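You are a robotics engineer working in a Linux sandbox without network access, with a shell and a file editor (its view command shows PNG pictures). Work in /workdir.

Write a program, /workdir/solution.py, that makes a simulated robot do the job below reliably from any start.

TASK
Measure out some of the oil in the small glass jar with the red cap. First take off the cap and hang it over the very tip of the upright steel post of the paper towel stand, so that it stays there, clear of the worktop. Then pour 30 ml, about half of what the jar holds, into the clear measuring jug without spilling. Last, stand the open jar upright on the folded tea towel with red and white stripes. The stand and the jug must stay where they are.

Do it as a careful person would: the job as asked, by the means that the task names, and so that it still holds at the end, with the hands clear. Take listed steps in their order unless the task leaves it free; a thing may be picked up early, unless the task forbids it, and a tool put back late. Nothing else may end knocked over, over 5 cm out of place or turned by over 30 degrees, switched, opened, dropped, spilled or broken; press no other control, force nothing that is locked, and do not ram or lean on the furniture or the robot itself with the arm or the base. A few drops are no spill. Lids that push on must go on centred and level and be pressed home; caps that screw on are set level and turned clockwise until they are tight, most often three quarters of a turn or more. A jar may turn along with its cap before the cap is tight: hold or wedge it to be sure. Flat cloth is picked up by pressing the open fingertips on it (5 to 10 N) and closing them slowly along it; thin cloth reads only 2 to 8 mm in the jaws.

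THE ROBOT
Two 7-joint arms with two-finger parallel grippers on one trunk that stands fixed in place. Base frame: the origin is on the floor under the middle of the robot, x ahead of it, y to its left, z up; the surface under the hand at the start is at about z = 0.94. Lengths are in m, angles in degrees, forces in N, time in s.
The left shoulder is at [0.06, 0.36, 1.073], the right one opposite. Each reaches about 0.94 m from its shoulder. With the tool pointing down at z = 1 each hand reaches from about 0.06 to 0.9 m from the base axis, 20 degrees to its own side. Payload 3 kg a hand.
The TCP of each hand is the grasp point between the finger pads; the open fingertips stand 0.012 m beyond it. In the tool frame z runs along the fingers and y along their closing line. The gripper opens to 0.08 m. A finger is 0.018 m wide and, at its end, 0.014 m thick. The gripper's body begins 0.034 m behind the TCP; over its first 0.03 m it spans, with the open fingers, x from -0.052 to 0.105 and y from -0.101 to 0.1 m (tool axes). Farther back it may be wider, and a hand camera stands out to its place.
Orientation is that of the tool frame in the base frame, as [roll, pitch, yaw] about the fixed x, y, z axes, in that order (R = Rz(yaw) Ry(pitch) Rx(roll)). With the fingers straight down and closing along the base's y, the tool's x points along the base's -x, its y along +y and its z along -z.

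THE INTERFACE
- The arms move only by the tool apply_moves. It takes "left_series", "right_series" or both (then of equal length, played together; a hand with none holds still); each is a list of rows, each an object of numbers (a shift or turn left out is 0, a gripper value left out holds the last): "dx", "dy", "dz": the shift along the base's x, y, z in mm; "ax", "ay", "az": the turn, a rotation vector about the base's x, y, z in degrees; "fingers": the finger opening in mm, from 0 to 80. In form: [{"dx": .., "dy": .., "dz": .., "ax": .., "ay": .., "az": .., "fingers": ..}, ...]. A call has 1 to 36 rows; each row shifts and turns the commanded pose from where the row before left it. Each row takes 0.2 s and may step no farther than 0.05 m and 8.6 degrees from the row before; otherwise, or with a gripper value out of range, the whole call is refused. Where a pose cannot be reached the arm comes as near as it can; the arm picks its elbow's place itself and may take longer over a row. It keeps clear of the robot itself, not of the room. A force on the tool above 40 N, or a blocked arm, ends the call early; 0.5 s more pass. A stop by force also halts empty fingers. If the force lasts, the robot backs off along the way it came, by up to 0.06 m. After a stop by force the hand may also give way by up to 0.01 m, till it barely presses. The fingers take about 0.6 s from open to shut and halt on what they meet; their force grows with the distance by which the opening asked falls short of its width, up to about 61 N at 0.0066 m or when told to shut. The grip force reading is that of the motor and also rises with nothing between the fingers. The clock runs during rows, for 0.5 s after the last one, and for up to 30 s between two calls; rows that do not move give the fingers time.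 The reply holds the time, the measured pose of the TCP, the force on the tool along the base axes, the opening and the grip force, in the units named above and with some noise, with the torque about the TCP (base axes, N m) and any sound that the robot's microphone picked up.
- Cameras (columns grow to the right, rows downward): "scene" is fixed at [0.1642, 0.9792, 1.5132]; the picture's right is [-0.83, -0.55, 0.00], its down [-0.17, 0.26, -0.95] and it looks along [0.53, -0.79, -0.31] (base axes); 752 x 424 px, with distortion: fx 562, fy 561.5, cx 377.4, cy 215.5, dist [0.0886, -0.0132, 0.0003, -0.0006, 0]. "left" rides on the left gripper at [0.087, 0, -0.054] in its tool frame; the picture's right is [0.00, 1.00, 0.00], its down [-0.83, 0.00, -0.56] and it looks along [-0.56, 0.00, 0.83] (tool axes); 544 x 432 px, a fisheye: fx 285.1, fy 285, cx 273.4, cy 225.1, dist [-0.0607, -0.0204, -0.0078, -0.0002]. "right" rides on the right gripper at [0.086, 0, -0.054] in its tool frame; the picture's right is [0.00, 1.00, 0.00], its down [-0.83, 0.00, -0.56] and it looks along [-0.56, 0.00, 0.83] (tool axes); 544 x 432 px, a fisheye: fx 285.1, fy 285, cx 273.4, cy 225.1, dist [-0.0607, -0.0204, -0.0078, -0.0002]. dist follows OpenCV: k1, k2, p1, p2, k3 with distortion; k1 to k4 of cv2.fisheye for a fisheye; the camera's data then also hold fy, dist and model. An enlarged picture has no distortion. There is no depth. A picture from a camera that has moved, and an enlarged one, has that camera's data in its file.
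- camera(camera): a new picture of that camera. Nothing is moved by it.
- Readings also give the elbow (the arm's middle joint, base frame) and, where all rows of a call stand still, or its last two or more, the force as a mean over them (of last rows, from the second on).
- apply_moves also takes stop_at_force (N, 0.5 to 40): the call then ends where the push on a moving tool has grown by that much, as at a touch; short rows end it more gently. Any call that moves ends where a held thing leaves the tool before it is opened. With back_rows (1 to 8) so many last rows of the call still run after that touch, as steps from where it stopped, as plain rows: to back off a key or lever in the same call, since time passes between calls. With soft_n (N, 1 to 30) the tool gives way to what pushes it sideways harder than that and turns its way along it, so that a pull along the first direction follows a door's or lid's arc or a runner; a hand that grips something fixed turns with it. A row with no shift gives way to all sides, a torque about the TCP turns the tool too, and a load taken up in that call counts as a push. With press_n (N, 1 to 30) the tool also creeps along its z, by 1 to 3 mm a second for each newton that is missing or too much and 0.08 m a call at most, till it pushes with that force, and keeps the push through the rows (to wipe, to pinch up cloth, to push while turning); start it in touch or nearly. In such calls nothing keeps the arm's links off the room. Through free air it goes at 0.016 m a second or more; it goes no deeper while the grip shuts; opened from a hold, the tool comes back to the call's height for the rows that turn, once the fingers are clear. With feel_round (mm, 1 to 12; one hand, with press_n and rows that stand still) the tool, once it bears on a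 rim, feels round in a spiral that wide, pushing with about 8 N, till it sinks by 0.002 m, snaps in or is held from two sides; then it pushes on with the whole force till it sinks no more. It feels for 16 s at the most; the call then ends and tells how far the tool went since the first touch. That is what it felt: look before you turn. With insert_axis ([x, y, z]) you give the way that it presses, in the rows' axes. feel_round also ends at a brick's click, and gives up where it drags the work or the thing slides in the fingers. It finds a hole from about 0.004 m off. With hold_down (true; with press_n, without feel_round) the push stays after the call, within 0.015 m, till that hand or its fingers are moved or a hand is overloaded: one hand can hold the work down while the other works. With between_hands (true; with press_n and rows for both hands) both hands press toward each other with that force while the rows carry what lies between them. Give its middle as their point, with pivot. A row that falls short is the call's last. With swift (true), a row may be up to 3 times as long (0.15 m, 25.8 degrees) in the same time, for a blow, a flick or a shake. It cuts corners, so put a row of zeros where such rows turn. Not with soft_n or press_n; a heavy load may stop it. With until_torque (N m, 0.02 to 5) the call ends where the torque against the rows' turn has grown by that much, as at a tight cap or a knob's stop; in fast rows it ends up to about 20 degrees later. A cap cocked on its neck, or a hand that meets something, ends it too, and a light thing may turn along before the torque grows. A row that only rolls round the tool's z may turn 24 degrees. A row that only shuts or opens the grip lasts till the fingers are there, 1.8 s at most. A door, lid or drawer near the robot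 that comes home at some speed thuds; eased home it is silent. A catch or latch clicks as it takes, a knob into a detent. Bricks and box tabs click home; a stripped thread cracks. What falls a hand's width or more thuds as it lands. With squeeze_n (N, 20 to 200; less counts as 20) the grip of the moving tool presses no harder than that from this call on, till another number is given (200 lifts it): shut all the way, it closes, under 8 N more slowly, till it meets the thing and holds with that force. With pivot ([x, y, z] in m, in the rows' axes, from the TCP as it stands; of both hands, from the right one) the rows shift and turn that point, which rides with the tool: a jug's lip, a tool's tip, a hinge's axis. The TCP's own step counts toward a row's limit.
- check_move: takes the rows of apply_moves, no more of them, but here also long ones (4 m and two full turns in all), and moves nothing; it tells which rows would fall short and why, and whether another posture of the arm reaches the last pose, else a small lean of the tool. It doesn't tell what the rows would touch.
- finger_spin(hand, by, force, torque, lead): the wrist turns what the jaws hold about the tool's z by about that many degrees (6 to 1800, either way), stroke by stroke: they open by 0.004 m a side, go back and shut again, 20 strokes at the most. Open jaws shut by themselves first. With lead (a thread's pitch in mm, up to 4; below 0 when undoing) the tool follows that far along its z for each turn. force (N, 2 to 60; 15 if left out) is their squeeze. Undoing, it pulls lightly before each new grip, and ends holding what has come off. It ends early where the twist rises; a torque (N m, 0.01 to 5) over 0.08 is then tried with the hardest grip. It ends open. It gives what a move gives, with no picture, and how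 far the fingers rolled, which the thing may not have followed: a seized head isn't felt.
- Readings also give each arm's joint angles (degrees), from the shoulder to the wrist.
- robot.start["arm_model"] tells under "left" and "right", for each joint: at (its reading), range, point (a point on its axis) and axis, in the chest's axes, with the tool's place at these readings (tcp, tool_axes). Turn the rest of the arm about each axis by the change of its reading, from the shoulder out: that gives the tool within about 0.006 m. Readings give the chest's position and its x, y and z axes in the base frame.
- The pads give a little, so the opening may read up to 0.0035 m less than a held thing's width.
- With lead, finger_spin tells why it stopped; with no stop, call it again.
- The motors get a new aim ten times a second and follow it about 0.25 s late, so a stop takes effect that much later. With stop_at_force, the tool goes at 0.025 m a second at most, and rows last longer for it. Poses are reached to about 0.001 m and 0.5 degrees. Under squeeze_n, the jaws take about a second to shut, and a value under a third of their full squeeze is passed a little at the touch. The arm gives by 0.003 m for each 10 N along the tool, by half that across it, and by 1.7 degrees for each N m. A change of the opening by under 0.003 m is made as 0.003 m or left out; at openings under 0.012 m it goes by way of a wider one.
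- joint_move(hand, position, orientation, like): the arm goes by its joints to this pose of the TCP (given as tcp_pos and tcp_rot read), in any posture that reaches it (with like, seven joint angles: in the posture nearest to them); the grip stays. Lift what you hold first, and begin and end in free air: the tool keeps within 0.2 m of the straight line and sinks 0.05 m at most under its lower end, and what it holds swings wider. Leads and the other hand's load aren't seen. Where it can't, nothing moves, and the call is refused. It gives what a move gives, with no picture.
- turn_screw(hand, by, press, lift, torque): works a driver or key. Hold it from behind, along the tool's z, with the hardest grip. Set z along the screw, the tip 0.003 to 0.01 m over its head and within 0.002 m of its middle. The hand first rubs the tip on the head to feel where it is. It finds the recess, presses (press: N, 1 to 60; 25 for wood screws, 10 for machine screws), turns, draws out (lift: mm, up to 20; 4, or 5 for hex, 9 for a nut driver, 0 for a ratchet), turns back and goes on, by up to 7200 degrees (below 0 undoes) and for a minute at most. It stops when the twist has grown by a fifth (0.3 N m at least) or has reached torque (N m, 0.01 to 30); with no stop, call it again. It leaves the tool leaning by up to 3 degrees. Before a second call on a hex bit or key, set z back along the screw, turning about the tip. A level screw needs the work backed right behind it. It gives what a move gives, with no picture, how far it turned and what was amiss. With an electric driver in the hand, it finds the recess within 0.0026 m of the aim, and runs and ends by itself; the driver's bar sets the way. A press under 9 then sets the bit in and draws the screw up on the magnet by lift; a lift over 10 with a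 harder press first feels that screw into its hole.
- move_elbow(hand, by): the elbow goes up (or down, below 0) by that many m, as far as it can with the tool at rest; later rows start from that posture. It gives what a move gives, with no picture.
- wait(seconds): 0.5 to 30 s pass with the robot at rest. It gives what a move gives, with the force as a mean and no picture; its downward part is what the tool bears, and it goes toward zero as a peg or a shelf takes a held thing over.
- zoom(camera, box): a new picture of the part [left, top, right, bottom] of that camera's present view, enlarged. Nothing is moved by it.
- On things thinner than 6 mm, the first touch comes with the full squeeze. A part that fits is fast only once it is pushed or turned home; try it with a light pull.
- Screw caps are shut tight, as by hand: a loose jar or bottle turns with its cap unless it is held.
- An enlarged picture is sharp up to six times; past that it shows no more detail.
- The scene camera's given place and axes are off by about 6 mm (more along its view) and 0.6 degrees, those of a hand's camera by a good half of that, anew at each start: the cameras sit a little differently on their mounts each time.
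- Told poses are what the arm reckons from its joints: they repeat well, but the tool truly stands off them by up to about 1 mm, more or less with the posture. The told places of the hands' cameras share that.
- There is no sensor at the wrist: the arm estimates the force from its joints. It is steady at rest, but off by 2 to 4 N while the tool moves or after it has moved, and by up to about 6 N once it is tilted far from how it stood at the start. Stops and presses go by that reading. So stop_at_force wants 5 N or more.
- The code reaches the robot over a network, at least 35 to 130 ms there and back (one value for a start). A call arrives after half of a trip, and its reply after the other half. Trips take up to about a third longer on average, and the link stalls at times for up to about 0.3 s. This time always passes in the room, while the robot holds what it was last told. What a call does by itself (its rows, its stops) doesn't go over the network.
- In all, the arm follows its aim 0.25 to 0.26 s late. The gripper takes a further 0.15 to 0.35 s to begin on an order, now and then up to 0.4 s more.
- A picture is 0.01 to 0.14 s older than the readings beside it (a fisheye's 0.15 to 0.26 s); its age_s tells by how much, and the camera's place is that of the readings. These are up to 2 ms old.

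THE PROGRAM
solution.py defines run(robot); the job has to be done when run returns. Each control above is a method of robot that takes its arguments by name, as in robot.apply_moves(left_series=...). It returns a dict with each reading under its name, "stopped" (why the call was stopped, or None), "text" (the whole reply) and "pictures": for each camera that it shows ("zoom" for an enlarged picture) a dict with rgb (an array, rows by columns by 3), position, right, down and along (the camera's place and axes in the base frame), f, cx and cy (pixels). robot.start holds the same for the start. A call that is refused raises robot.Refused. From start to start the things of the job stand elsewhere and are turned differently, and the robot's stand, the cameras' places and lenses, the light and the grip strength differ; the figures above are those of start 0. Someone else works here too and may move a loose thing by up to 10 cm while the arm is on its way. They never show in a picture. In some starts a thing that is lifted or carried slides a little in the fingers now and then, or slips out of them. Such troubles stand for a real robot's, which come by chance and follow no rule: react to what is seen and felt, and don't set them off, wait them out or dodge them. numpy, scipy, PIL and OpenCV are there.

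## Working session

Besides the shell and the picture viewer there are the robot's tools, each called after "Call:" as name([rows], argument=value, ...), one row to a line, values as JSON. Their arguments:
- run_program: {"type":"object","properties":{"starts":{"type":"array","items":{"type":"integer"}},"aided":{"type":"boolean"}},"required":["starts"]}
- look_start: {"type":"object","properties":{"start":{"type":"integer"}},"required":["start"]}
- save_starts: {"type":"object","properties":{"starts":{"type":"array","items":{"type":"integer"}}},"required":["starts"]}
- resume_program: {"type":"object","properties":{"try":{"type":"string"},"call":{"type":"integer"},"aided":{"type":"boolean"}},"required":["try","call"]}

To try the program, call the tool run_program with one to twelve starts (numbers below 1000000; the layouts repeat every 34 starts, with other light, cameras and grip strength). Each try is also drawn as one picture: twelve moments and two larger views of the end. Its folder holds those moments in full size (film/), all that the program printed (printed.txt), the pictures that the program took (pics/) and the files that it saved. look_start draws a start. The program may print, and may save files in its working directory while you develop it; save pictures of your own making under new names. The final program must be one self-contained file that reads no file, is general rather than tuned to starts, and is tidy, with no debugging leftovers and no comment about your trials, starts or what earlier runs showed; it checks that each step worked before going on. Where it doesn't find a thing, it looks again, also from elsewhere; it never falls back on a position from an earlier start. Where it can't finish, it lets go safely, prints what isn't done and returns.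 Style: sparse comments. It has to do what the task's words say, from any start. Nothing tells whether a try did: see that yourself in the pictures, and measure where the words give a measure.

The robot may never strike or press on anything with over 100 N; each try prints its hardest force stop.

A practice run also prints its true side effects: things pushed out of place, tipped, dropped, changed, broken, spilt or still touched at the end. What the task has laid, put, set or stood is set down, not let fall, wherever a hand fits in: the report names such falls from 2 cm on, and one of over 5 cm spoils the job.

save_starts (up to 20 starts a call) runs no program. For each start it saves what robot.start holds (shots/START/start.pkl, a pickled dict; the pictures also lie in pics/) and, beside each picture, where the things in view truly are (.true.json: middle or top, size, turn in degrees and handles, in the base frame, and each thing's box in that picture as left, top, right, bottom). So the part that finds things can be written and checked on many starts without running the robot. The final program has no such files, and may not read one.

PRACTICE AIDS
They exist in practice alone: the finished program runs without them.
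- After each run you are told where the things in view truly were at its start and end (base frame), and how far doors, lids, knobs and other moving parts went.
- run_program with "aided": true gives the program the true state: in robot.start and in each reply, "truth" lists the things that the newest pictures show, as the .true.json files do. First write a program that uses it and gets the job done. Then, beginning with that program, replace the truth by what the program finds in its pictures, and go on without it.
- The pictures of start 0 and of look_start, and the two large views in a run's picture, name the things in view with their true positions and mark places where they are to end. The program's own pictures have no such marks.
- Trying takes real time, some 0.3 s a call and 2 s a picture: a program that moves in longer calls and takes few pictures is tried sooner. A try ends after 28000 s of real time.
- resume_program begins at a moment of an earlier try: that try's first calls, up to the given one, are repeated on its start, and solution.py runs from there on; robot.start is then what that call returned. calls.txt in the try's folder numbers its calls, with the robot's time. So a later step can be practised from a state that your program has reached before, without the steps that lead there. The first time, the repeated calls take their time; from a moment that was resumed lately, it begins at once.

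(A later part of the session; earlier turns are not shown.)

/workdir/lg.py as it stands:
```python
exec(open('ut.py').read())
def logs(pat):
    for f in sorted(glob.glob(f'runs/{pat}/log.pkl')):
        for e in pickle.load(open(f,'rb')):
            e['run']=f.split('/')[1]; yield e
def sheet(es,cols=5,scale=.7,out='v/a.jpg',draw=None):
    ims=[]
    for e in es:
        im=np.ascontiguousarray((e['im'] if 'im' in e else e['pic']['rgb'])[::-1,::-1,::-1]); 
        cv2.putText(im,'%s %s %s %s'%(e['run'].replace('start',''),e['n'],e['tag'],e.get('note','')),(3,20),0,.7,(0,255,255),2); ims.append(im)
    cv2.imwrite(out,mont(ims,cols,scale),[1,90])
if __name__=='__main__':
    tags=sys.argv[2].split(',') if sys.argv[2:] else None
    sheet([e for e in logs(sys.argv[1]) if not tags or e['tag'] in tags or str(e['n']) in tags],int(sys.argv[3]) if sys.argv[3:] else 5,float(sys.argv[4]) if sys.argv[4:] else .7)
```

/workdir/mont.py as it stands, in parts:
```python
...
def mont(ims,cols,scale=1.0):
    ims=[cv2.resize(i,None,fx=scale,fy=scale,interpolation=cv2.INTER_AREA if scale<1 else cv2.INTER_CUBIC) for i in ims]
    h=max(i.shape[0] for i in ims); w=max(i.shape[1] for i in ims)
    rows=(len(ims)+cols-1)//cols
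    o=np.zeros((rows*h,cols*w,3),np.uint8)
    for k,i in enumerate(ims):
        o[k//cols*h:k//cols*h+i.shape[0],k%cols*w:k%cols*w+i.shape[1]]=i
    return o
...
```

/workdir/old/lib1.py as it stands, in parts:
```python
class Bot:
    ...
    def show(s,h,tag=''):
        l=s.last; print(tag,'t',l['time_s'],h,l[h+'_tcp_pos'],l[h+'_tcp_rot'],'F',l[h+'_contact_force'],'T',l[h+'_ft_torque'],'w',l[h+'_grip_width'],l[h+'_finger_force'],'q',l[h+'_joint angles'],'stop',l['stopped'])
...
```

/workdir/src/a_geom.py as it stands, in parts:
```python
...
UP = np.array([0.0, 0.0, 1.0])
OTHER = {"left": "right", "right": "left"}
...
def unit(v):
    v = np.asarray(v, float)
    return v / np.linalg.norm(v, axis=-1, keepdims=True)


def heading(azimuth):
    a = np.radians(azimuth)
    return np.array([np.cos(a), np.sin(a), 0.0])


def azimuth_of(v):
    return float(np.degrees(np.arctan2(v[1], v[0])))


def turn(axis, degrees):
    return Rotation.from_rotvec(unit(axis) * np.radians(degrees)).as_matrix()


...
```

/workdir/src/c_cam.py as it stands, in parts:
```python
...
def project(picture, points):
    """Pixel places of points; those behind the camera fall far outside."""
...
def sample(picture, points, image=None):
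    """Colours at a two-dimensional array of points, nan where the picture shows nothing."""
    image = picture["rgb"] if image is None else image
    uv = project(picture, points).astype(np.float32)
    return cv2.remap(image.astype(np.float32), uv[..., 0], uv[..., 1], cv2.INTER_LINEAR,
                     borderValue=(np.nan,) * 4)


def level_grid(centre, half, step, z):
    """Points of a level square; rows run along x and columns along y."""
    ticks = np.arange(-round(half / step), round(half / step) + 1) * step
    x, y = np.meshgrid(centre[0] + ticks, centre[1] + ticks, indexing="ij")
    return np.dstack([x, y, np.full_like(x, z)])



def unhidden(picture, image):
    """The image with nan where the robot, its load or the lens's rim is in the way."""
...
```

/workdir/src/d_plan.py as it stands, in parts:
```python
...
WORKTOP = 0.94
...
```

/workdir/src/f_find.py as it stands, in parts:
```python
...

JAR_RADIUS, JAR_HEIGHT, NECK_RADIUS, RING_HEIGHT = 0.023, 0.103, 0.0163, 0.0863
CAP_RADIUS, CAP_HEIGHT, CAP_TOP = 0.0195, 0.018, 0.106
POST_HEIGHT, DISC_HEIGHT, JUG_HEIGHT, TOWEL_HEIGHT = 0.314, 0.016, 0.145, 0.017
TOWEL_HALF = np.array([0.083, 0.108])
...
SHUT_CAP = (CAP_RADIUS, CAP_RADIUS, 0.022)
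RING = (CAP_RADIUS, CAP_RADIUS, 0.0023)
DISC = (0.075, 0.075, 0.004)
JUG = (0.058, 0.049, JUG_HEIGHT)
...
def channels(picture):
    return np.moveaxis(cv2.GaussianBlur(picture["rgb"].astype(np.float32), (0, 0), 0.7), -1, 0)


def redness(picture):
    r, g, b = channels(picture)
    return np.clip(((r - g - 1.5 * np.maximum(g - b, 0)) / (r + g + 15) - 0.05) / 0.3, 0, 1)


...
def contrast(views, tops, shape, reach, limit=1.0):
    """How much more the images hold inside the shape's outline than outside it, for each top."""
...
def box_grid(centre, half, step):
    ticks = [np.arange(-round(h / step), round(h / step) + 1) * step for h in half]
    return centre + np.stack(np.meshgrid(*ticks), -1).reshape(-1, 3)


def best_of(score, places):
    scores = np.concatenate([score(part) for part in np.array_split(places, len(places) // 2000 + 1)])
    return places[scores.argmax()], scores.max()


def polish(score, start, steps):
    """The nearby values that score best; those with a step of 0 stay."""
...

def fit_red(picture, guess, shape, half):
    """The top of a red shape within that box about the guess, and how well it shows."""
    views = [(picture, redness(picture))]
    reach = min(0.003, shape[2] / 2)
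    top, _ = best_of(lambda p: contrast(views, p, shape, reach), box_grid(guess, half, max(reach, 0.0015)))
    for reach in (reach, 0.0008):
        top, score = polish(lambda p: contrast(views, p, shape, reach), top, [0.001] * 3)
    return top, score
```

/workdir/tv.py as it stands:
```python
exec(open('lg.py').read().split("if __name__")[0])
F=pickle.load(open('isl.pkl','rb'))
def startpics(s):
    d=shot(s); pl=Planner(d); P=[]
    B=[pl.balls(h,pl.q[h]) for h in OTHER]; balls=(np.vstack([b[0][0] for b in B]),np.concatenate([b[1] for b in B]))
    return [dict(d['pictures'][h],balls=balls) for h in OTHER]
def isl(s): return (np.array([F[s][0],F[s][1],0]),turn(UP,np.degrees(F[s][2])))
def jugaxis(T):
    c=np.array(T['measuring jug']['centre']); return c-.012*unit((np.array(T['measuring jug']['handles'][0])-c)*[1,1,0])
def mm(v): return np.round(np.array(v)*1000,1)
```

View /workdir/v/a.jpg

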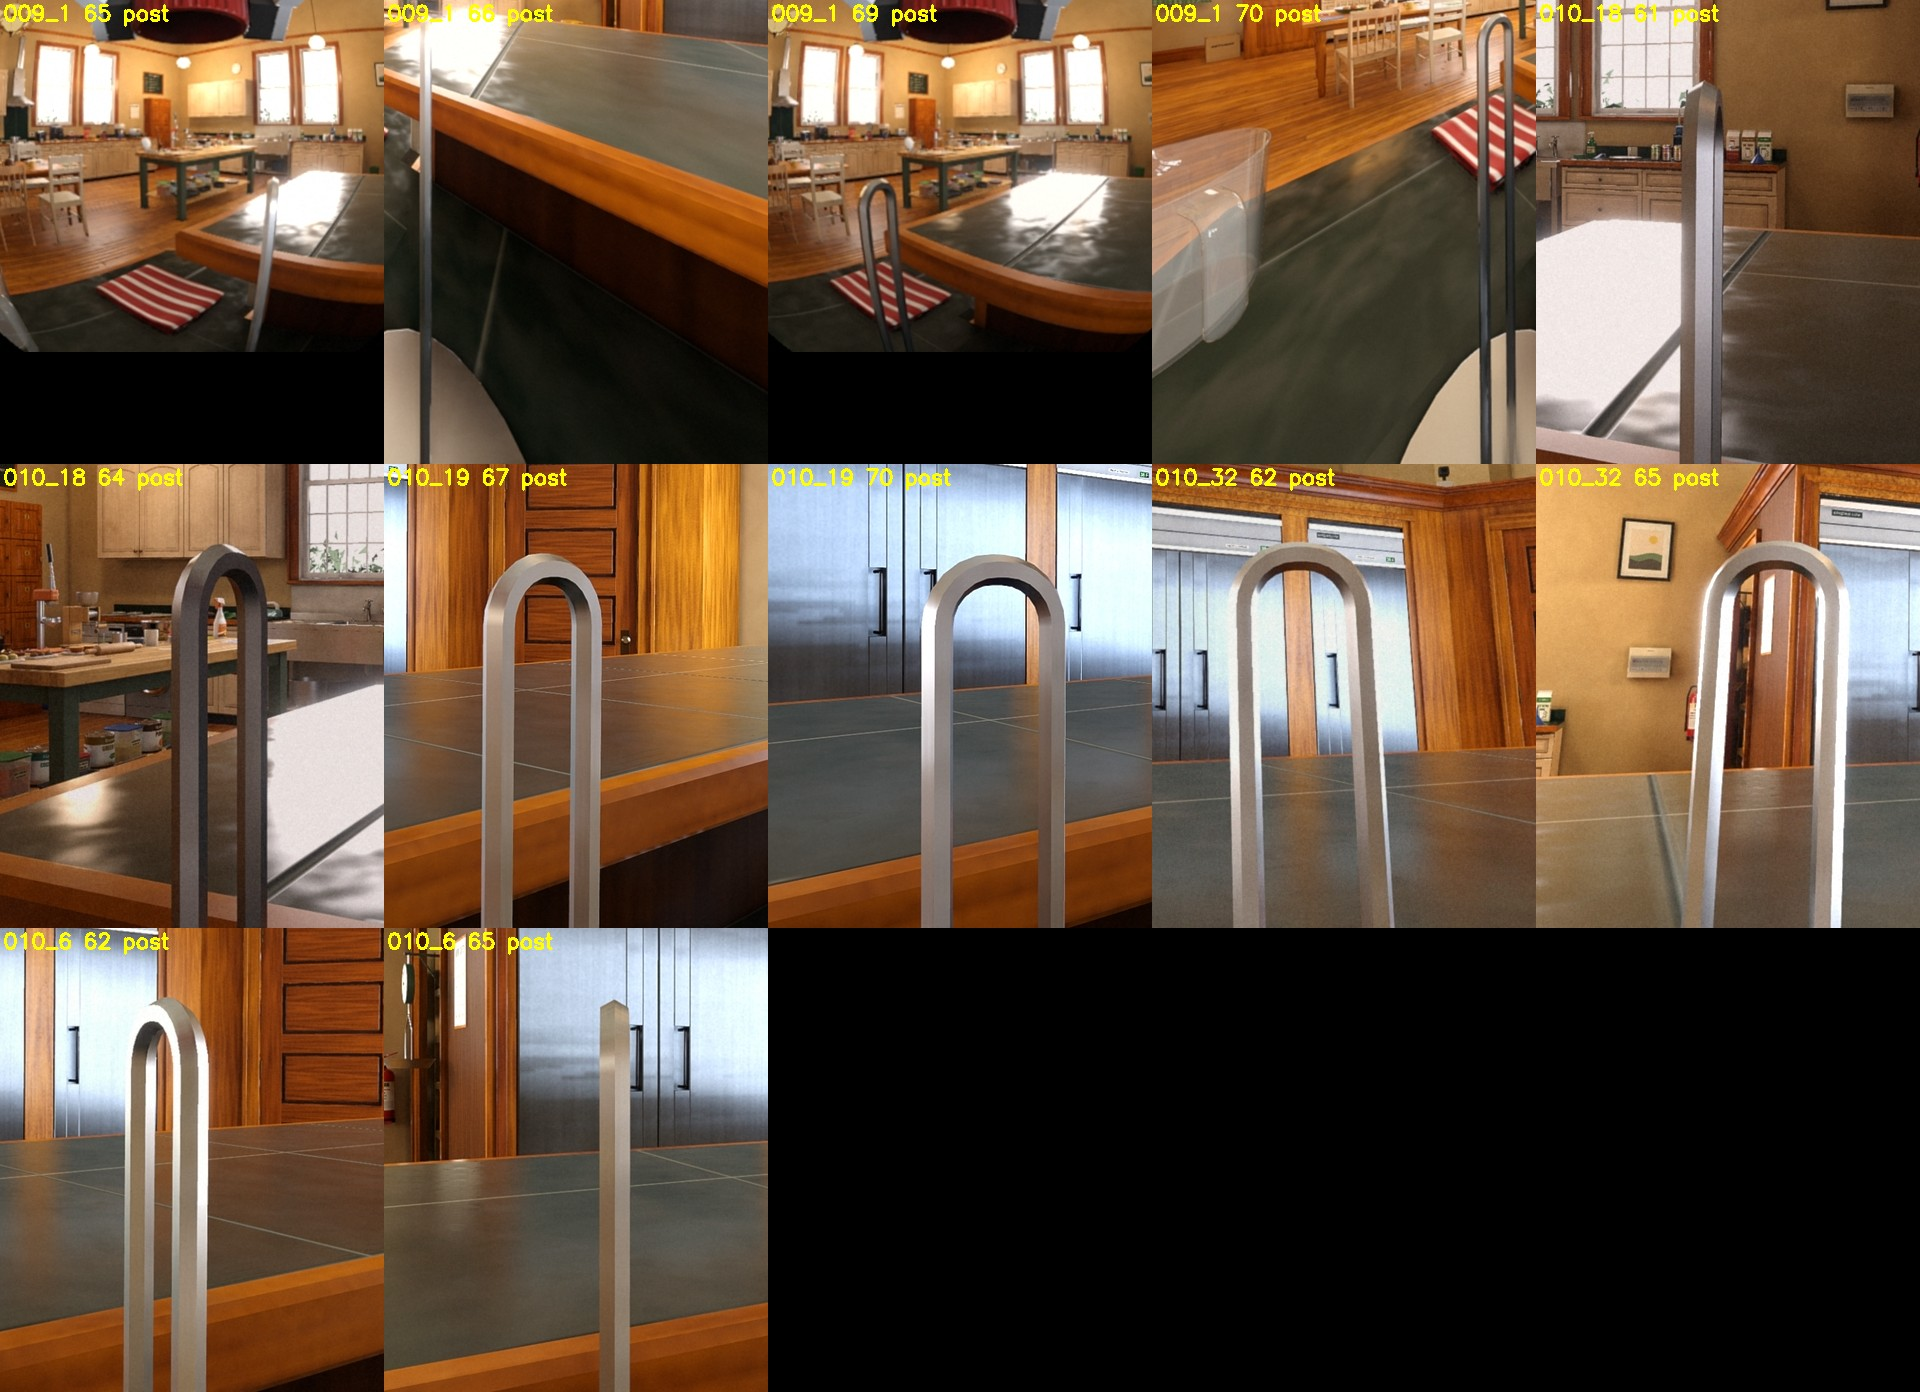

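```bash
cd /workdir && cp src/f_find.py old/f_find_v1.py && python3 - <<'P'
s=open('src/f_find.py').read()
i=s.index('def fit_red')
s=s[:i]+'''def find_towel(pictures, island):
    """The middle of the striped towel's top, its axes, and the share of it that shows."""
    step, centre = 0.004, island[0] + island[1] @ [0.4, 0, 0]
    grid = level_grid(centre, 0.56, step, WORKTOP + TOWEL_HEIGHT)
    red = np.ma.masked_invalid([sample(p, grid, unhidden(p, redness(p))) for p in pictures]).mean(0)
    cloth = cv2.morphologyEx(red.filled(0), cv2.MORPH_CLOSE, np.ones((9, 9)))
    votes = np.where(red.mask, 0, 2 * np.minimum(1.5 * cloth, 1) - 1)
    found = []
    for yaw in range(0, 180, 4):
        inside = (np.abs(level_grid([0, 0], 0.14, step, 0) @ turn(UP, yaw))[..., :2] < TOWEL_HALF).all(-1)
        fit = cv2.GaussianBlur(cv2.filter2D(votes, -1, inside / inside.sum()), (0, 0), 2)
        found.append((fit.max(), yaw, grid.reshape(-1, 3)[fit.argmax()]))
    fit, yaw, middle = max(found, key=lambda item: item[0])
    return (middle, turn(UP, yaw)), fit


def fit_cap(picture, guess, shape, half):
    """The cap's top within that box about the guess, and how well it shows."""
    red = cv2.morphologyEx(redness(picture), cv2.MORPH_CLOSE, np.ones((5, 11)))

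    def score(tops):
        return sum(contrast([(picture, red)], tops, shape, reach) for reach in (0.0008, 0.0025)) / 2

    top, _ = best_of(score, box_grid(guess, half, 0.0015))
    return polish(score, top, 0.001 * np.sign(half))


def fit_ring(picture, guess, sideways, upward):
    """The middle of the jar's neck ring at the guess's distance, and how well it shows."""
    red = cv2.GaussianBlur(redness(picture), (0, 0), 1)
    spokes = np.array([heading(a) for a in range(0, 360, 10)])
    sight = unit(picture["position"] - guess)
    side = unit(np.cross(UP, sight))
    across = unit(np.cross(np.cross(UP, spokes), sight))
    weight = 1.5 + spokes @ np.cross(side, UP)

    def score(shifts):
        ring = (guess + shifts[:, :2] @ [side, UP])[:, None] + RING_RADIUS * spokes
        on, inside, outside = (np.nan_to_num(sample(picture, ring + r * across, red)) for r in (0, -0.0026, 0.0026))
        return (on - (inside + outside) / 2 - np.minimum(inside, outside) / 2) @ weight / weight.sum()

    shift, _ = best_of(score, box_grid(np.zeros(3), (sideways, upward, 0), 0.0005))
    shift, fit = polish(score, shift, [0.0005, 0.0005, 0])
    return guess + shift[:2] @ [side, UP], fit


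def fit_post(pictures, guess):
    """The tip of the post, which is a loop of wire, and how well its edges show."""
    bend = np.radians(np.arange(10, 180, 20))
    drops = -np.arange(0.003, 0.05, 0.004)
    line = np.vstack([LOOP_RADIUS * np.c_[np.cos(bend), np.sin(bend)]]
                     + [np.c_[0 * drops + side * LOOP_RADIUS, drops] for side in (-1, 1)])
    runs = np.vstack([np.c_[-np.sin(bend), np.cos(bend)], np.tile([0, 1], (2 * len(drops), 1))])
    images = [np.log(np.dstack(channels(picture)) + 12) for picture in pictures]

    def score(tips, yaw):
        plane = np.array([heading(yaw), UP])
        wire = tips[:, None] + line @ plane - (LOOP_RADIUS + WIRE_RADIUS) * UP
        total = 0
        for (picture, image), side in itertools.product(zip(pictures, images), (-1, 1)):
            across = side * unit(np.cross(runs @ plane, picture["position"] - guess))
            inner, outer = (sample(picture, wire + (WIRE_RADIUS + r) * across, image) for r in (-0.0005, 0.0005))
            total = total + np.tanh(np.nan_to_num(np.abs(inner - outer).mean(-1)) / 0.25).mean(1)
        return total / (2 * len(pictures))

    tips = box_grid(guess, (0.015, 0.015, 0), 0.0007)
    (tip, _), yaw = max(((best_of(lambda p: score(p, yaw), tips), yaw) for yaw in range(0, 180, 6)),
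                        key=lambda found: found[0][1])
    found, fit = polish(lambda v: score(v[:, :3], v[0, 3]), np.r_[tip, yaw], [0.0005, 0.0005, 0.0005, 3])
    return found[:3], fit
'''
s=s.replace("RING = (CAP_RADIUS, CAP_RADIUS, 0.0023)\n","").replace("JAR_RADIUS, JAR_HEIGHT, NECK_RADIUS, RING_HEIGHT = 0.023, 0.103, 0.0163, 0.0863","JAR_RADIUS, JAR_HEIGHT, NECK_RADIUS, RING_RADIUS, RING_HEIGHT = 0.023, 0.103, 0.0163, 0.018, 0.0852\nLOOP_RADIUS, WIRE_RADIUS = 0.0105, 0.0029")
open('src/f_find.py','w').write(s)
P
cat >> tv.py <<'P'
SHIFT={}
def calib(run):
    if run not in SHIFT:
        ms=[];Rs=[]
        for e in logs(run):
            if e['tag'] in('hover1','hover2') and 'guess' in e:
                ms.append(fit_cap(e['pic'],e['guess'],SHUT_CAP,(.009,.009,.009))[0]); Rs.append(e['pose'][e['hand']][1]); h=e['hand']; true=np.array(e['T']['lid']['centre'])+.009*UP
        A=np.vstack([np.c_[R,-np.eye(3)[:,:2]] for R in Rs[-2:]]); b=np.concatenate([(WORKTOP+CAP_TOP)*UP-m for m in ms[-2:]])
        x=np.linalg.lstsq(A,b,rcond=None)[0]; SHIFT[run]={h:x[:3],OTHER[h]:np.zeros(3)}
        print(run,'shift',mm(x[:3]),'cap err',mm(x[3:]-true[:2]))
    return SHIFT[run]
def fixed(e):
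    p=dict(e['pic']); p['position']=p['position']+e['pose'][e['hand']][1]@calib(e['run'])[e['hand']]; return p
P
cat > /tmp/y.py <<'P'
exec(open('tv.py').read())
out=[]
for run in ['010_start18','010_start19','010_start32','010_start6']:
    es=[e for e in logs(run) if e['tag']=='post']; P=[fixed(e) for e in es]
    s=es[0]['T']['paper towel stand']; true=np.r_[s['centre'][:2],1.254]
    for LOOP_RADIUS,WIRE_RADIUS in [(.0095,.0026),(.0095,.0029),(.010,.0026),(.010,.0029),(.0105,.0026),(.0105,.0029),(.011,.0026),(.011,.0029)]:
        t0=time.time(); tip,f=fit_post(P,true+[.006,-.004,0]); print(run,LOOP_RADIUS,WIRE_RADIUS,mm(tip-true),'%.2f'%f,'t%.1f'%(time.time()-t0))
    print('  off',[round(fit_post(P,true+d)[1],2) for d in ([0,.035,0],[0,-.035,0],[.04,0,0],[-.04,0,0])])
P
python3 /tmp/y.py
```

```text
010_start18 shift [-4.   1.1  1.8] cap err [0.9 0.2]
010_start18 0.0095 0.0026 [ 7.   0.4 -2.5] 0.83 t1.0
010_start18 0.0095 0.0029 [-5.6 -0.9 -0.1] 0.75 t0.9
010_start18 0.01 0.0026 [ 6.8  0.3 -0.1] 0.77 t0.8
010_start18 0.01 0.0029 [8.3 1.7 0. ] 0.78 t0.9
010_start18 0.0105 0.0026 [1.8 0.4 0.2] 0.86 t0.9
010_start18 0.0105 0.0029 [ 8.1  1.6 -0.1] 0.80 t0.9
010_start18 0.011 0.0026 [ 1.8  0.5 -0.3] 0.83 t0.9
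010_start18 0.011 0.0029 [8.2 1.6 0.2] 0.80 t0.9
  off [np.float64(0.5), np.float64(0.43), np.float64(0.69), np.float64(0.62)]
010_start19 shift [ 1.7  1.8 -4.6] cap err [-0.4  0.1]
010_start19 0.0095 0.0026 [-4.7  1.3 -0.9] 0.83 t0.9
010_start19 0.0095 0.0029 [-4.5  1.3 -0.6] 0.82 t0.9
010_start19 0.01 0.0026 [-5.1  0.9 -0.8] 0.81 t0.9
010_start19 0.01 0.0029 [-4.1  1.2 -1. ] 0.79 t0.9
010_start19 0.0105 0.0026 [-6.4 -0.5 -0.6] 0.76 t0.9
010_start19 0.0105 0.0029 [-3.4  1.  -0.8] 0.81 t0.9
010_start19 0.011 0.0026 [-5.9 -0.6 -0.1] 0.73 t0.9
010_start19 0.011 0.0029 [-1.9  0.6 -0.8] 0.84 t0.9
  off [np.float64(0.55), np.float64(0.45), np.float64(0.55), np.float64(0.63)]
010_start32 shift [ 1.6  0.6 -5.4] cap err [-1.   0.4]
010_start32 0.0095 0.0026 [-6.  -3.2 -0. ] 0.73 t0.9
010_start32 0.0095 0.0029 [ 0.5  3.6 -0.1] 0.71 t0.9
010_start32 0.01 0.0026 [-7.2 -4.  -0. ] 0.73 t0.8
010_start32 0.01 0.0029 [-1.5 -2.8 -0.4] 0.75 t0.8
010_start32 0.0105 0.0026 [-6.5 -3.8 -0.4] 0.75 t0.9
010_start32 0.0105 0.0029 [5.1 7.  0.4] 0.71 t0.8
010_start32 0.011 0.0026 [-3.  -0.8 -0.5] 0.76 t0.8
010_start32 0.011 0.0029 [ 1.1 -0.4  0. ] 0.73 t0.8
  off [np.float64(0.68), np.float64(0.62), np.float64(0.67), np.float64(0.66)]
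010_start6 shift [ 2.4  1.4 -1.1] cap err [ 0.5 -0.5]
010_start6 0.0095 0.0026 [ 9.3 -1.8  0.4] 0.79 t0.8
010_start6 0.0095 0.0029 [ 9.6 -2.   0.3] 0.76 t0.8
010_start6 0.01 0.0026 [ 0.2  0.1 -0.6] 0.80 t0.9
010_start6 0.01 0.0029 [ 9.7 -1.9 -0.5] 0.76 t0.9
010_start6 0.0105 0.0026 [ 0.1  0.2 -0.6] 0.80 t0.9
010_start6 0.0105 0.0029 [-0.6 -0.2 -1. ] 0.83 t0.9
010_start6 0.011 0.0026 [ 0.4  0.3 -0.2] 0.78 t0.9
010_start6 0.011 0.0029 [-0.5 -0.2 -0.1] 0.84 t0.9
  off [np.float64(0.49), np.float64(0.42), np.float64(0.65), np.float64(0.6)]
```

```bash
cd /workdir && cat > /tmp/y.py <<'P'
exec(open('tv.py').read())
out=[]
for run in ['010_start18','010_start19','010_start32','010_start6']:
  for e in logs(run):
    if e['tag']!='post': continue
    p=fixed(e); s=e['T']['paper towel stand']; true=np.r_[s['centre'][:2],1.254]
    sight=unit((true-p['position'])*[1,1,0]); side=np.cross(sight,UP)
    U,Z=np.meshgrid(np.arange(-22,22.01,.1),np.arange(6,-50,-.1))
    im=u8(sample(p,true+U[...,None]/1000*side+Z[...,None]/1000*UP)).copy()
    rel=s['yaw']-azimuth_of(sight)
    for u in range(-20,21,5): cv2.line(im,(220+u*10,540),(220+u*10,560),(0,255,0),1)
    cv2.line(im,(0,60),(30,60),(0,255,0),1)
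    cv2.putText(im,'%s rel %.0f sin %.2f'%(run[9:],rel,np.sin(np.radians(rel))),(3,20),0,.7,(255,255,0),2)
    g=np.abs(np.diff(np.log(im[250:520].astype(float)+12),axis=1)).mean(-1); g=np.quantile(ndimage.gaussian_filter(g,1),.3,axis=0)
    pk=[i for i in range(2,len(g)-2) if g[i]==g[i-2:i+3].max() and g[i]>.012]; print(run,'%.2f'%np.sin(np.radians(rel)),[(round(i/10-21.95,1),round(float(g[i]),2)) for i in pk])
    out.append(im[:,:,::-1])
cv2.imwrite('v/a.jpg',mont(out,4,1))
P
python3 /tmp/y.py
```

```text
010_start18 shift [-4.   1.1  1.8] cap err [0.9 0.2]
010_start18 -0.08 [(-4.1, 0.08), (-1.6, 0.12), (1.6, 0.17), (3.4, 0.12), (9.9, 0.01), (12.6, 0.01), (12.8, 0.01), (14.1, 0.01), (15.2, 0.01), (15.7, 0.01), (16.9, 0.01), (17.3, 0.01), (17.8, 0.01), (18.1, 0.01)]
010_start18 -0.47 [(-21.8, 0.01), (-20.6, 0.02), (-19.8, 0.02), (-19.3, 0.02), (-18.6, 0.02), (-17.0, 0.01), (-14.3, 0.01), (-13.6, 0.01), (-11.8, 0.01), (-11.4, 0.01), (-11.0, 0.01), (-10.3, 0.01), (-9.0, 0.05), (-7.4, 0.11), (-4.1, 0.16), (-2.4, 0.15), (2.9, 0.13), (4.4, 0.1), (7.2, 0.09), (8.7, 0.07)]
010_start19 shift [ 1.7  1.8 -4.6] cap err [-0.4  0.1]
010_start19 0.69 [(-12.4, 0.21), (-11.8, 0.07), (-8.5, 0.01), (-6.1, 0.16), (4.7, 0.17), (5.6, 0.05), (8.4, 0.08), (10.4, 0.17)]
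010_start19 0.91 [(-15.2, 0.25), (-12.8, 0.1), (-9.8, 0.03), (-9.2, 0.08), (7.2, 0.02), (9.8, 0.03), (12.6, 0.11)]
010_start32 shift [ 1.6  0.6 -5.4] cap err [-1.   0.4]
010_start32 -0.98 [(-19.6, 0.05), (-19.2, 0.05), (-13.1, 0.12), (-10.1, 0.12), (-3.3, 0.17), (2.4, 0.16), (7.2, 0.02), (8.9, 0.03), (11.1, 0.1), (13.9, 0.14), (21.2, 0.18)]
010_start32 -0.97 [(-16.0, 0.02), (-15.0, 0.09), (-14.2, 0.1), (-11.5, 0.14), (-9.0, 0.28), (-8.4, 0.03), (-7.8, 0.04), (-6.8, 0.05), (-5.8, 0.14), (-5.3, 0.17), (-4.2, 0.15), (2.6, 0.13), (3.4, 0.09), (3.9, 0.15), (5.7, 0.06), (6.1, 0.04), (6.6, 0.03), (8.1, 0.18), (9.6, 0.08), (12.6, 0.07), (14.7, 0.03)]
010_start6 shift [ 2.4  1.4 -1.1] cap err [ 0.5 -0.5]
010_start6 -0.40 [(-7.3, 0.13), (-6.2, 0.12), (-3.4, 0.1), (-1.6, 0.17), (1.8, 0.2), (3.2, 0.13), (6.4, 0.17), (8.4, 0.26)]
010_start6 -0.02 [(-2.9, 0.09), (-0.1, 0.09), (2.9, 0.15)]
```

View /workdir/v/a.jpg

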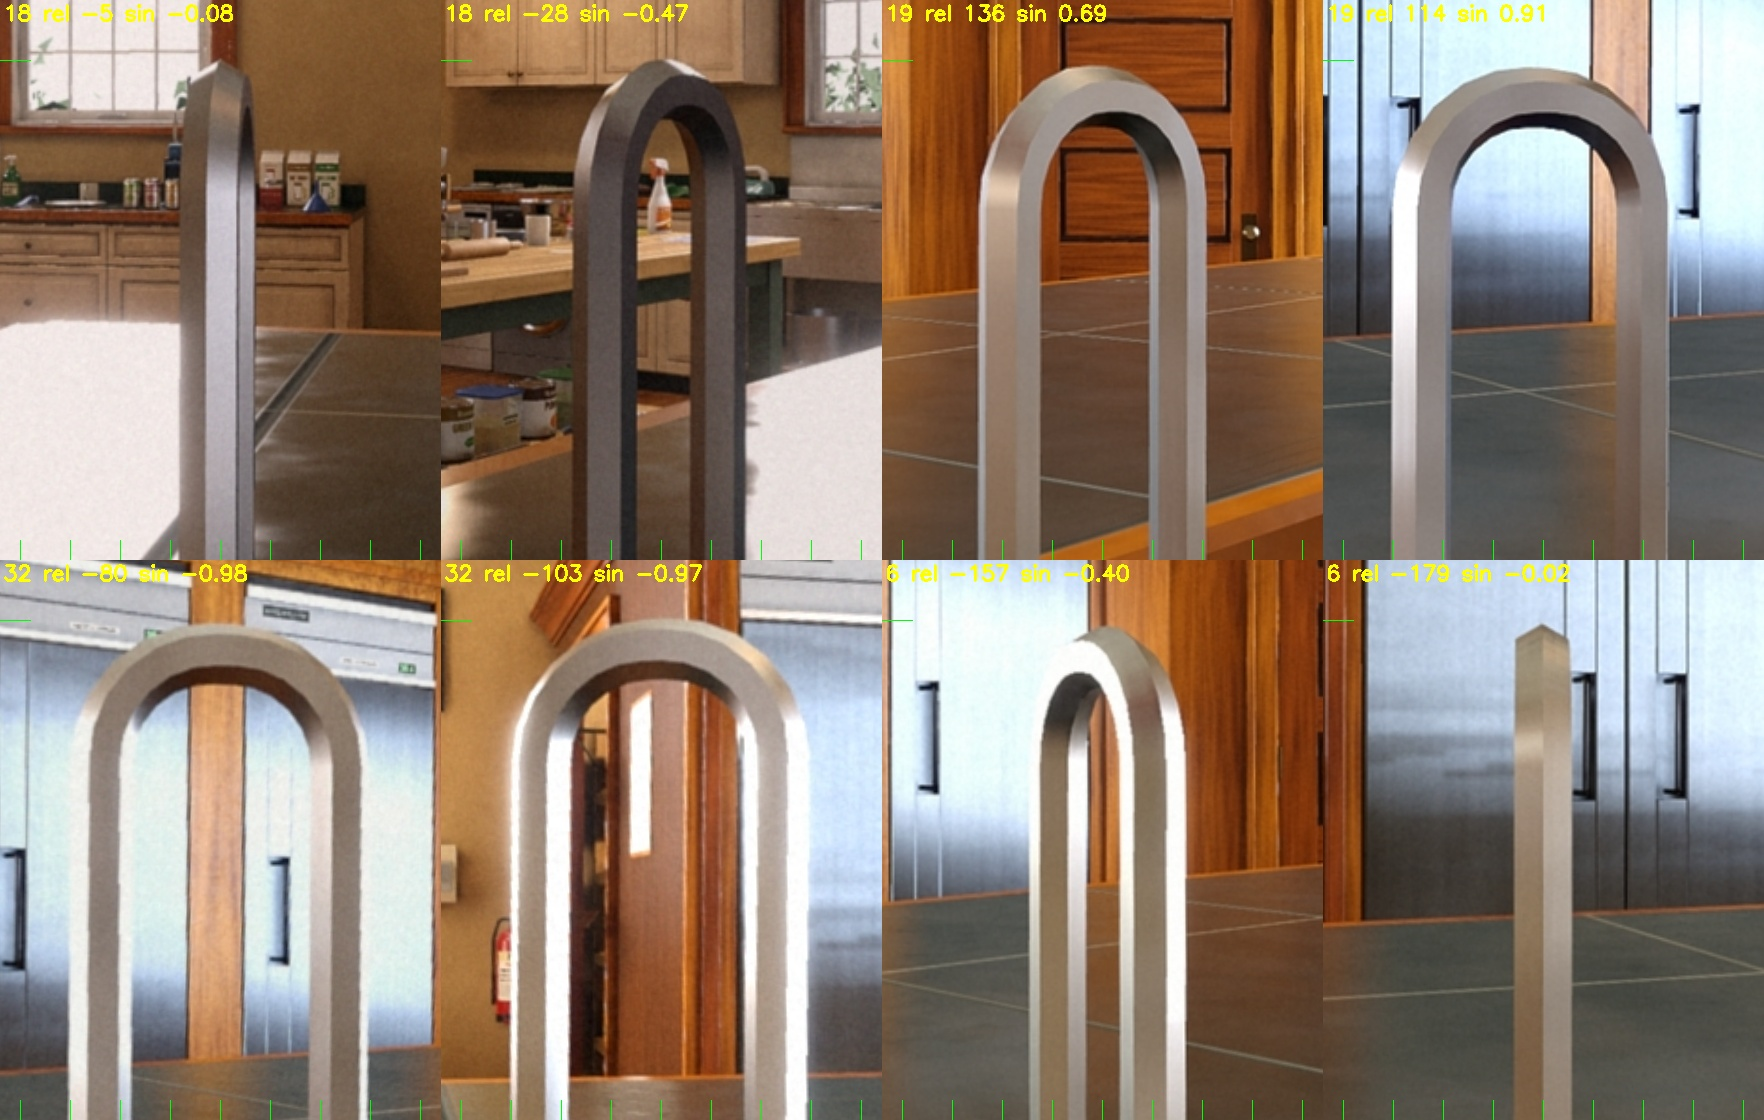

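```bash
cd /workdir && python3 - <<'P'
s=open('src/f_find.py').read()
i=s.index('def fit_post')
s=s[:i]+'''def fit_post(pictures, guess):
    """The tip of the post, a loop of six-sided wire, and how well its edges show."""
    bend = np.radians(np.r_[np.zeros(7), np.arange(15, 180, 25), np.full(7, 180)])[:, None, None]
    drop = np.r_[np.arange(7), np.zeros(7), np.arange(7)][:, None, None] * 0.007 + LOOP_RADIUS + WIRE_RADIUS
    round_wire = np.radians(np.arange(0, 360, 30))[:, None]
    ridge = np.arange(12) % 2 == 0
    images = [np.log(np.dstack(channels(picture)) + 12) for picture in pictures]

    def score(tips, yaw):
        radial, normal = np.cos(bend) * heading(yaw) + np.sin(bend) * UP, heading(yaw + 90)
        outward = np.cos(round_wire) * radial + np.sin(round_wire) * normal
        middle = LOOP_RADIUS * radial - drop * UP
        points = middle + WIRE_RADIUS * outward * np.where(ridge, 1, 0.87)[:, None]
        total = 0
        for picture, image in zip(pictures, images):
            sight = unit(picture["position"] - guess)
            across = unit(np.cross(np.cross(normal, radial), sight)) + 0 * outward
            facing = (outward * np.cross(across, np.cross(normal, radial))).sum(-1)
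            behind = points - middle[::-1]
            hidden = (behind @ sight < -2 * WIRE_RADIUS) & (np.abs(behind @ np.cross(UP, sight)) < 0.8 * WIRE_RADIUS)
            for used, weight in ((ridge & (facing > -0.5) & ~hidden, 1), (~ridge & (facing > 0.5) & ~hidden, -0.5)):
                one, two = (sample(picture, tips[:, None] + points[used] + r * across[used], image)
                            for r in (-0.0004, 0.0004))
                total = total + weight * np.tanh(np.nan_to_num(np.abs(one - two).mean(-1)) / 0.25).mean(1)
        return total / len(pictures)

    tips = box_grid(guess, (0.015, 0.015, 0), 0.0007)
    (tip, _), yaw = max(((best_of(lambda p: score(p, yaw), tips), yaw) for yaw in range(0, 180, 4)),
                        key=lambda found: found[0][1])
    found, fit = polish(lambda v: score(v[:, :3], v[0, 3]), np.r_[tip, yaw], [0.0005, 0.0005, 0.0005, 2])
    return found[:3], fit
'''
s=s.replace("0.0105, 0.0029","0.012, 0.0032")
open('src/f_find.py','w').write(s)
P
cat > /tmp/y.py <<'P'
exec(open('tv.py').read())
out=[]
for run in ['010_start18','010_start19','010_start32','010_start6']:
    es=[e for e in logs(run) if e['tag']=='post']; P=[fixed(e) for e in es]
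    s=es[0]['T']['paper towel stand']; true=np.r_[s['centre'][:2],1.254]
    for LOOP_RADIUS,WIRE_RADIUS in [(.0115,.0032),(.012,.003),(.0122,.0032),(.0118,.0033),(.012,.0032)]:
        t0=time.time(); tip,f=fit_post(P,true+[.006,-.004,0]); print(run,LOOP_RADIUS,WIRE_RADIUS,mm(tip-true),'%.2f'%f,'t%.1f'%(time.time()-t0))
    print('  off',[round(float(fit_post(P,true+d)[1]),2) for d in ([0,.035,0],[0,-.035,0],[.04,0,0],[-.04,0,0])])
P
python3 /tmp/y.py
```

```text
010_start18 shift [-4.   1.1  1.8] cap err [0.9 0.2]
010_start18 0.0115 0.0032 [1.1 0.1 0.4] 0.71 t2.5
010_start18 0.012 0.003 [1.1 0.3 0.4] 0.77 t2.6
010_start18 0.0122 0.0032 [6.4 3.8 0.1] 0.66 t2.8
010_start18 0.0118 0.0033 [0.9 0.  0.5] 0.67 t3.0
010_start18 0.012 0.0032 [1.1 0.2 0.3] 0.70 t2.9
  off [0.28, 0.28, 0.54, 0.46]
010_start19 shift [ 1.7  1.8 -4.6] cap err [-0.4  0.1]
010_start19 0.0115 0.0032 [-0.8  0.6 -0.3] 0.75 t2.9
010_start19 0.012 0.003 [-0.6  0.5 -0.4] 0.77 t2.9
010_start19 0.0122 0.0032 [ 0.2  0.8 -0.3] 0.74 t2.9
010_start19 0.0118 0.0033 [-0.9  0.6 -0.2] 0.76 t2.9
010_start19 0.012 0.0032 [ 0.1  0.8 -0.3] 0.75 t2.8
  off [0.42, 0.3, 0.39, 0.48]
010_start32 shift [ 1.6  0.6 -5.4] cap err [-1.   0.4]
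010_start32 0.0115 0.0032 [-2.2 -0.6  0.1] 0.57 t2.6
010_start32 0.012 0.003 [-1.4 -0.3 -0. ] 0.75 t2.7
010_start32 0.0122 0.0032 [-1.9 -0.5 -0.1] 0.69 t2.8
010_start32 0.0118 0.0033 [-1.7 -0.5  0.2] 0.69 t2.6
010_start32 0.012 0.0032 [-1.5 -0.4  0.1] 0.73 t2.9
  off [0.59, 0.4, 0.43, 0.39]
010_start6 shift [ 2.4  1.4 -1.1] cap err [ 0.5 -0.5]
010_start6 0.0115 0.0032 [-0.3  0.1 -0.1] 0.76 t2.7
010_start6 0.012 0.003 [-0.5  0.1 -0.3] 0.77 t2.8
010_start6 0.0122 0.0032 [-0.1  0.1 -0. ] 0.76 t2.7
010_start6 0.0118 0.0033 [17.8  1.6  0.4] 0.58 t2.6
010_start6 0.012 0.0032 [-0.2  0.1 -0.1] 0.76 t2.8
  off [0.33, 0.3, 0.47, 0.45]
```

```bash
cd /workdir && sed -i 's/0.012, 0.0032/0.012, 0.003/' src/f_find.py && cat > /tmp/y.py <<'P'
exec(open('tv.py').read())
es=[e for e in logs('0[01][09]*') if e['tag'] in('level','ring','label')]
out=[]
for e in es:
    p=fixed(e); j=e['T']['spice jar']; true=np.array(j['centre'])+(RING_HEIGHT-.0515)*UP
    t0=time.time(); top,sc=fit_ring(p,true+[.00,.00,-.004],.01,.03)
    R=e['pose'][e['hand']][1]
    print(e['run'],e['n'],e['tag'],e['hand'],'cal' if calib(e['run'])[e['hand']].any() else '   ','err',mm(top-true),'sc %.2f t %.1f'%(sc,time.time()-t0),j['tilt'])
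    im=p['rgb'].copy(); pts=top+RING_RADIUS*np.array([heading(a) for a in range(0,360,10)])
    for uv in project(p,pts): cv2.circle(im,tuple(np.round(uv).astype(int)),1,(0,255,0),-1)
    u,v=project(p,top).astype(int); out.append(dict(e,im=np.pad(im,((200,200),(200,200),(0,0)))[v+120:v+280,u+80:u+320]))
sheet(out,8,1)
P
python3 /tmp/y.py
```

```text
009_start1 shift [ 0.3 -0.4  3.4] cap err [ 0.8 -0.9]
009_start1 23 label left     err [  2.7  -0.  -11.5] sc 0.33 t 0.0 0
009_start1 30 label left     err [  1.7  -0.  -11.3] sc 0.27 t 0.0 0
009_start1 82 level right cal err [-1. -0.  1.] sc 0.67 t 0.0 0
009_start1 97 level right cal err [-0.7 -0.  -0. ] sc 0.66 t 0.0 0
009_start1 112 level right cal err [-0.5 -0.   0.9] sc 0.66 t 0.0 0
009_start1 127 level right cal err [-0.3 -0.  -0.4] sc 0.60 t 0.0 0
009_start1 131 ring right cal err [ 0.5  0.  -0.2] sc 0.71 t 0.0 0
010_start18 shift [-4.   1.1  1.8] cap err [0.9 0.2]
010_start18 22 label left     err [  9.    0.  -22.7] sc 0.31 t 0.0 0
010_start18 27 label left     err [  8.4  -0.  -21.9] sc 0.30 t 0.0 0
010_start18 77 level right cal err [-0.8  0.   0.5] sc 0.67 t 0.0 1
010_start18 90 level right cal err [-0.6  0.   0.7] sc 0.67 t 0.0 0
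010_start18 103 level right cal err [ 0.1 -0.   0.7] sc 0.70 t 0.0 0
010_start18 107 ring right cal err [ 0.8 -0.   0.9] sc 0.79 t 0.0 0
010_start18 116 ring left     err [ 4.  -0.  -1.2] sc 0.89 t 0.0 0
010_start18 135 ring left     err [ -1.8  -2.5 -30.7] sc 0.17 t 0.0 0
010_start19 shift [ 1.7  1.8 -4.6] cap err [-0.4  0.1]
010_start19 25 label right     err [-1.9 -0.  23.6] sc 0.26 t 0.0 0
010_start19 31 label right     err [  2.   -0.  -19.3] sc 0.29 t 0.0 0
010_start19 83 ring left cal err [-0.9 -0.  -0.4] sc 0.80 t 0.0 0
010_start19 91 level right     err [-3.3  0.   1.7] sc 0.74 t 0.0 0
010_start19 106 level right     err [-3.5  0.   1.6] sc 0.74 t 0.0 0
010_start19 121 level right     err [-3.5  0.   2.1] sc 0.74 t 0.0 0
010_start19 125 ring right     err [-2.5  0.   2.4] sc 0.71 t 0.0 0
010_start19 134 ring left cal err [-0.4  0.  -0.2] sc 0.88 t 0.0 0
010_start19 153 ring left cal err [-0.1  0.2 -1.6] sc 0.65 t 0.0 0
010_start32 shift [ 1.6  0.6 -5.4] cap err [-1.   0.4]
010_start32 24 label left     err [ -1.4  -0.  -14.7] sc 0.33 t 0.0 0
010_start32 28 label left     err [-2.1 -0.  -4. ] sc 0.31 t 0.0 0
010_start32 77 level right cal err [-0.8  0.   1.2] sc 0.70 t 0.0 0
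010_start32 90 level right cal err [-1.3  0.   0.6] sc 0.69 t 0.0 0
010_start32 103 level right cal err [-0.9  0.   0.4] sc 0.70 t 0.0 0
010_start32 107 ring right cal err [-0.5  0.   0.8] sc 0.79 t 0.0 0
010_start32 116 ring left     err [-1.  -0.   4.1] sc 0.79 t 0.0 0
010_start32 134 ring left     err [-0.3 -0.6  4.9] sc 0.45 t 0.0 0
010_start6 shift [ 2.4  1.4 -1.1] cap err [ 0.5 -0.5]
010_start6 23 label right     err [-1.5  0.  20.3] sc 0.29 t 0.0 1
010_start6 27 label right     err [  3.4  -0.  -19.8] sc 0.29 t 0.0 1
010_start6 78 ring left cal err [ 0.1 -0.  -1.1] sc 0.77 t 0.0 0
010_start6 86 level right     err [-0.4  0.  -0.3] sc 0.70 t 0.0 0
010_start6 101 level right     err [-0.7  0.  -0.2] sc 0.67 t 0.0 0
010_start6 116 level right     err [-0.3  0.  -0.2] sc 0.68 t 0.0 0
010_start6 120 ring right     err [-0.5 -0.   0.9] sc 0.72 t 0.0 0
010_start6 129 ring left cal err [-0.1  0.  -0.3] sc 0.88 t 0.0 0
010_start6 148 ring left cal err [ 0.  -0.3  0.2] sc 0.82 t 0.0 0
```

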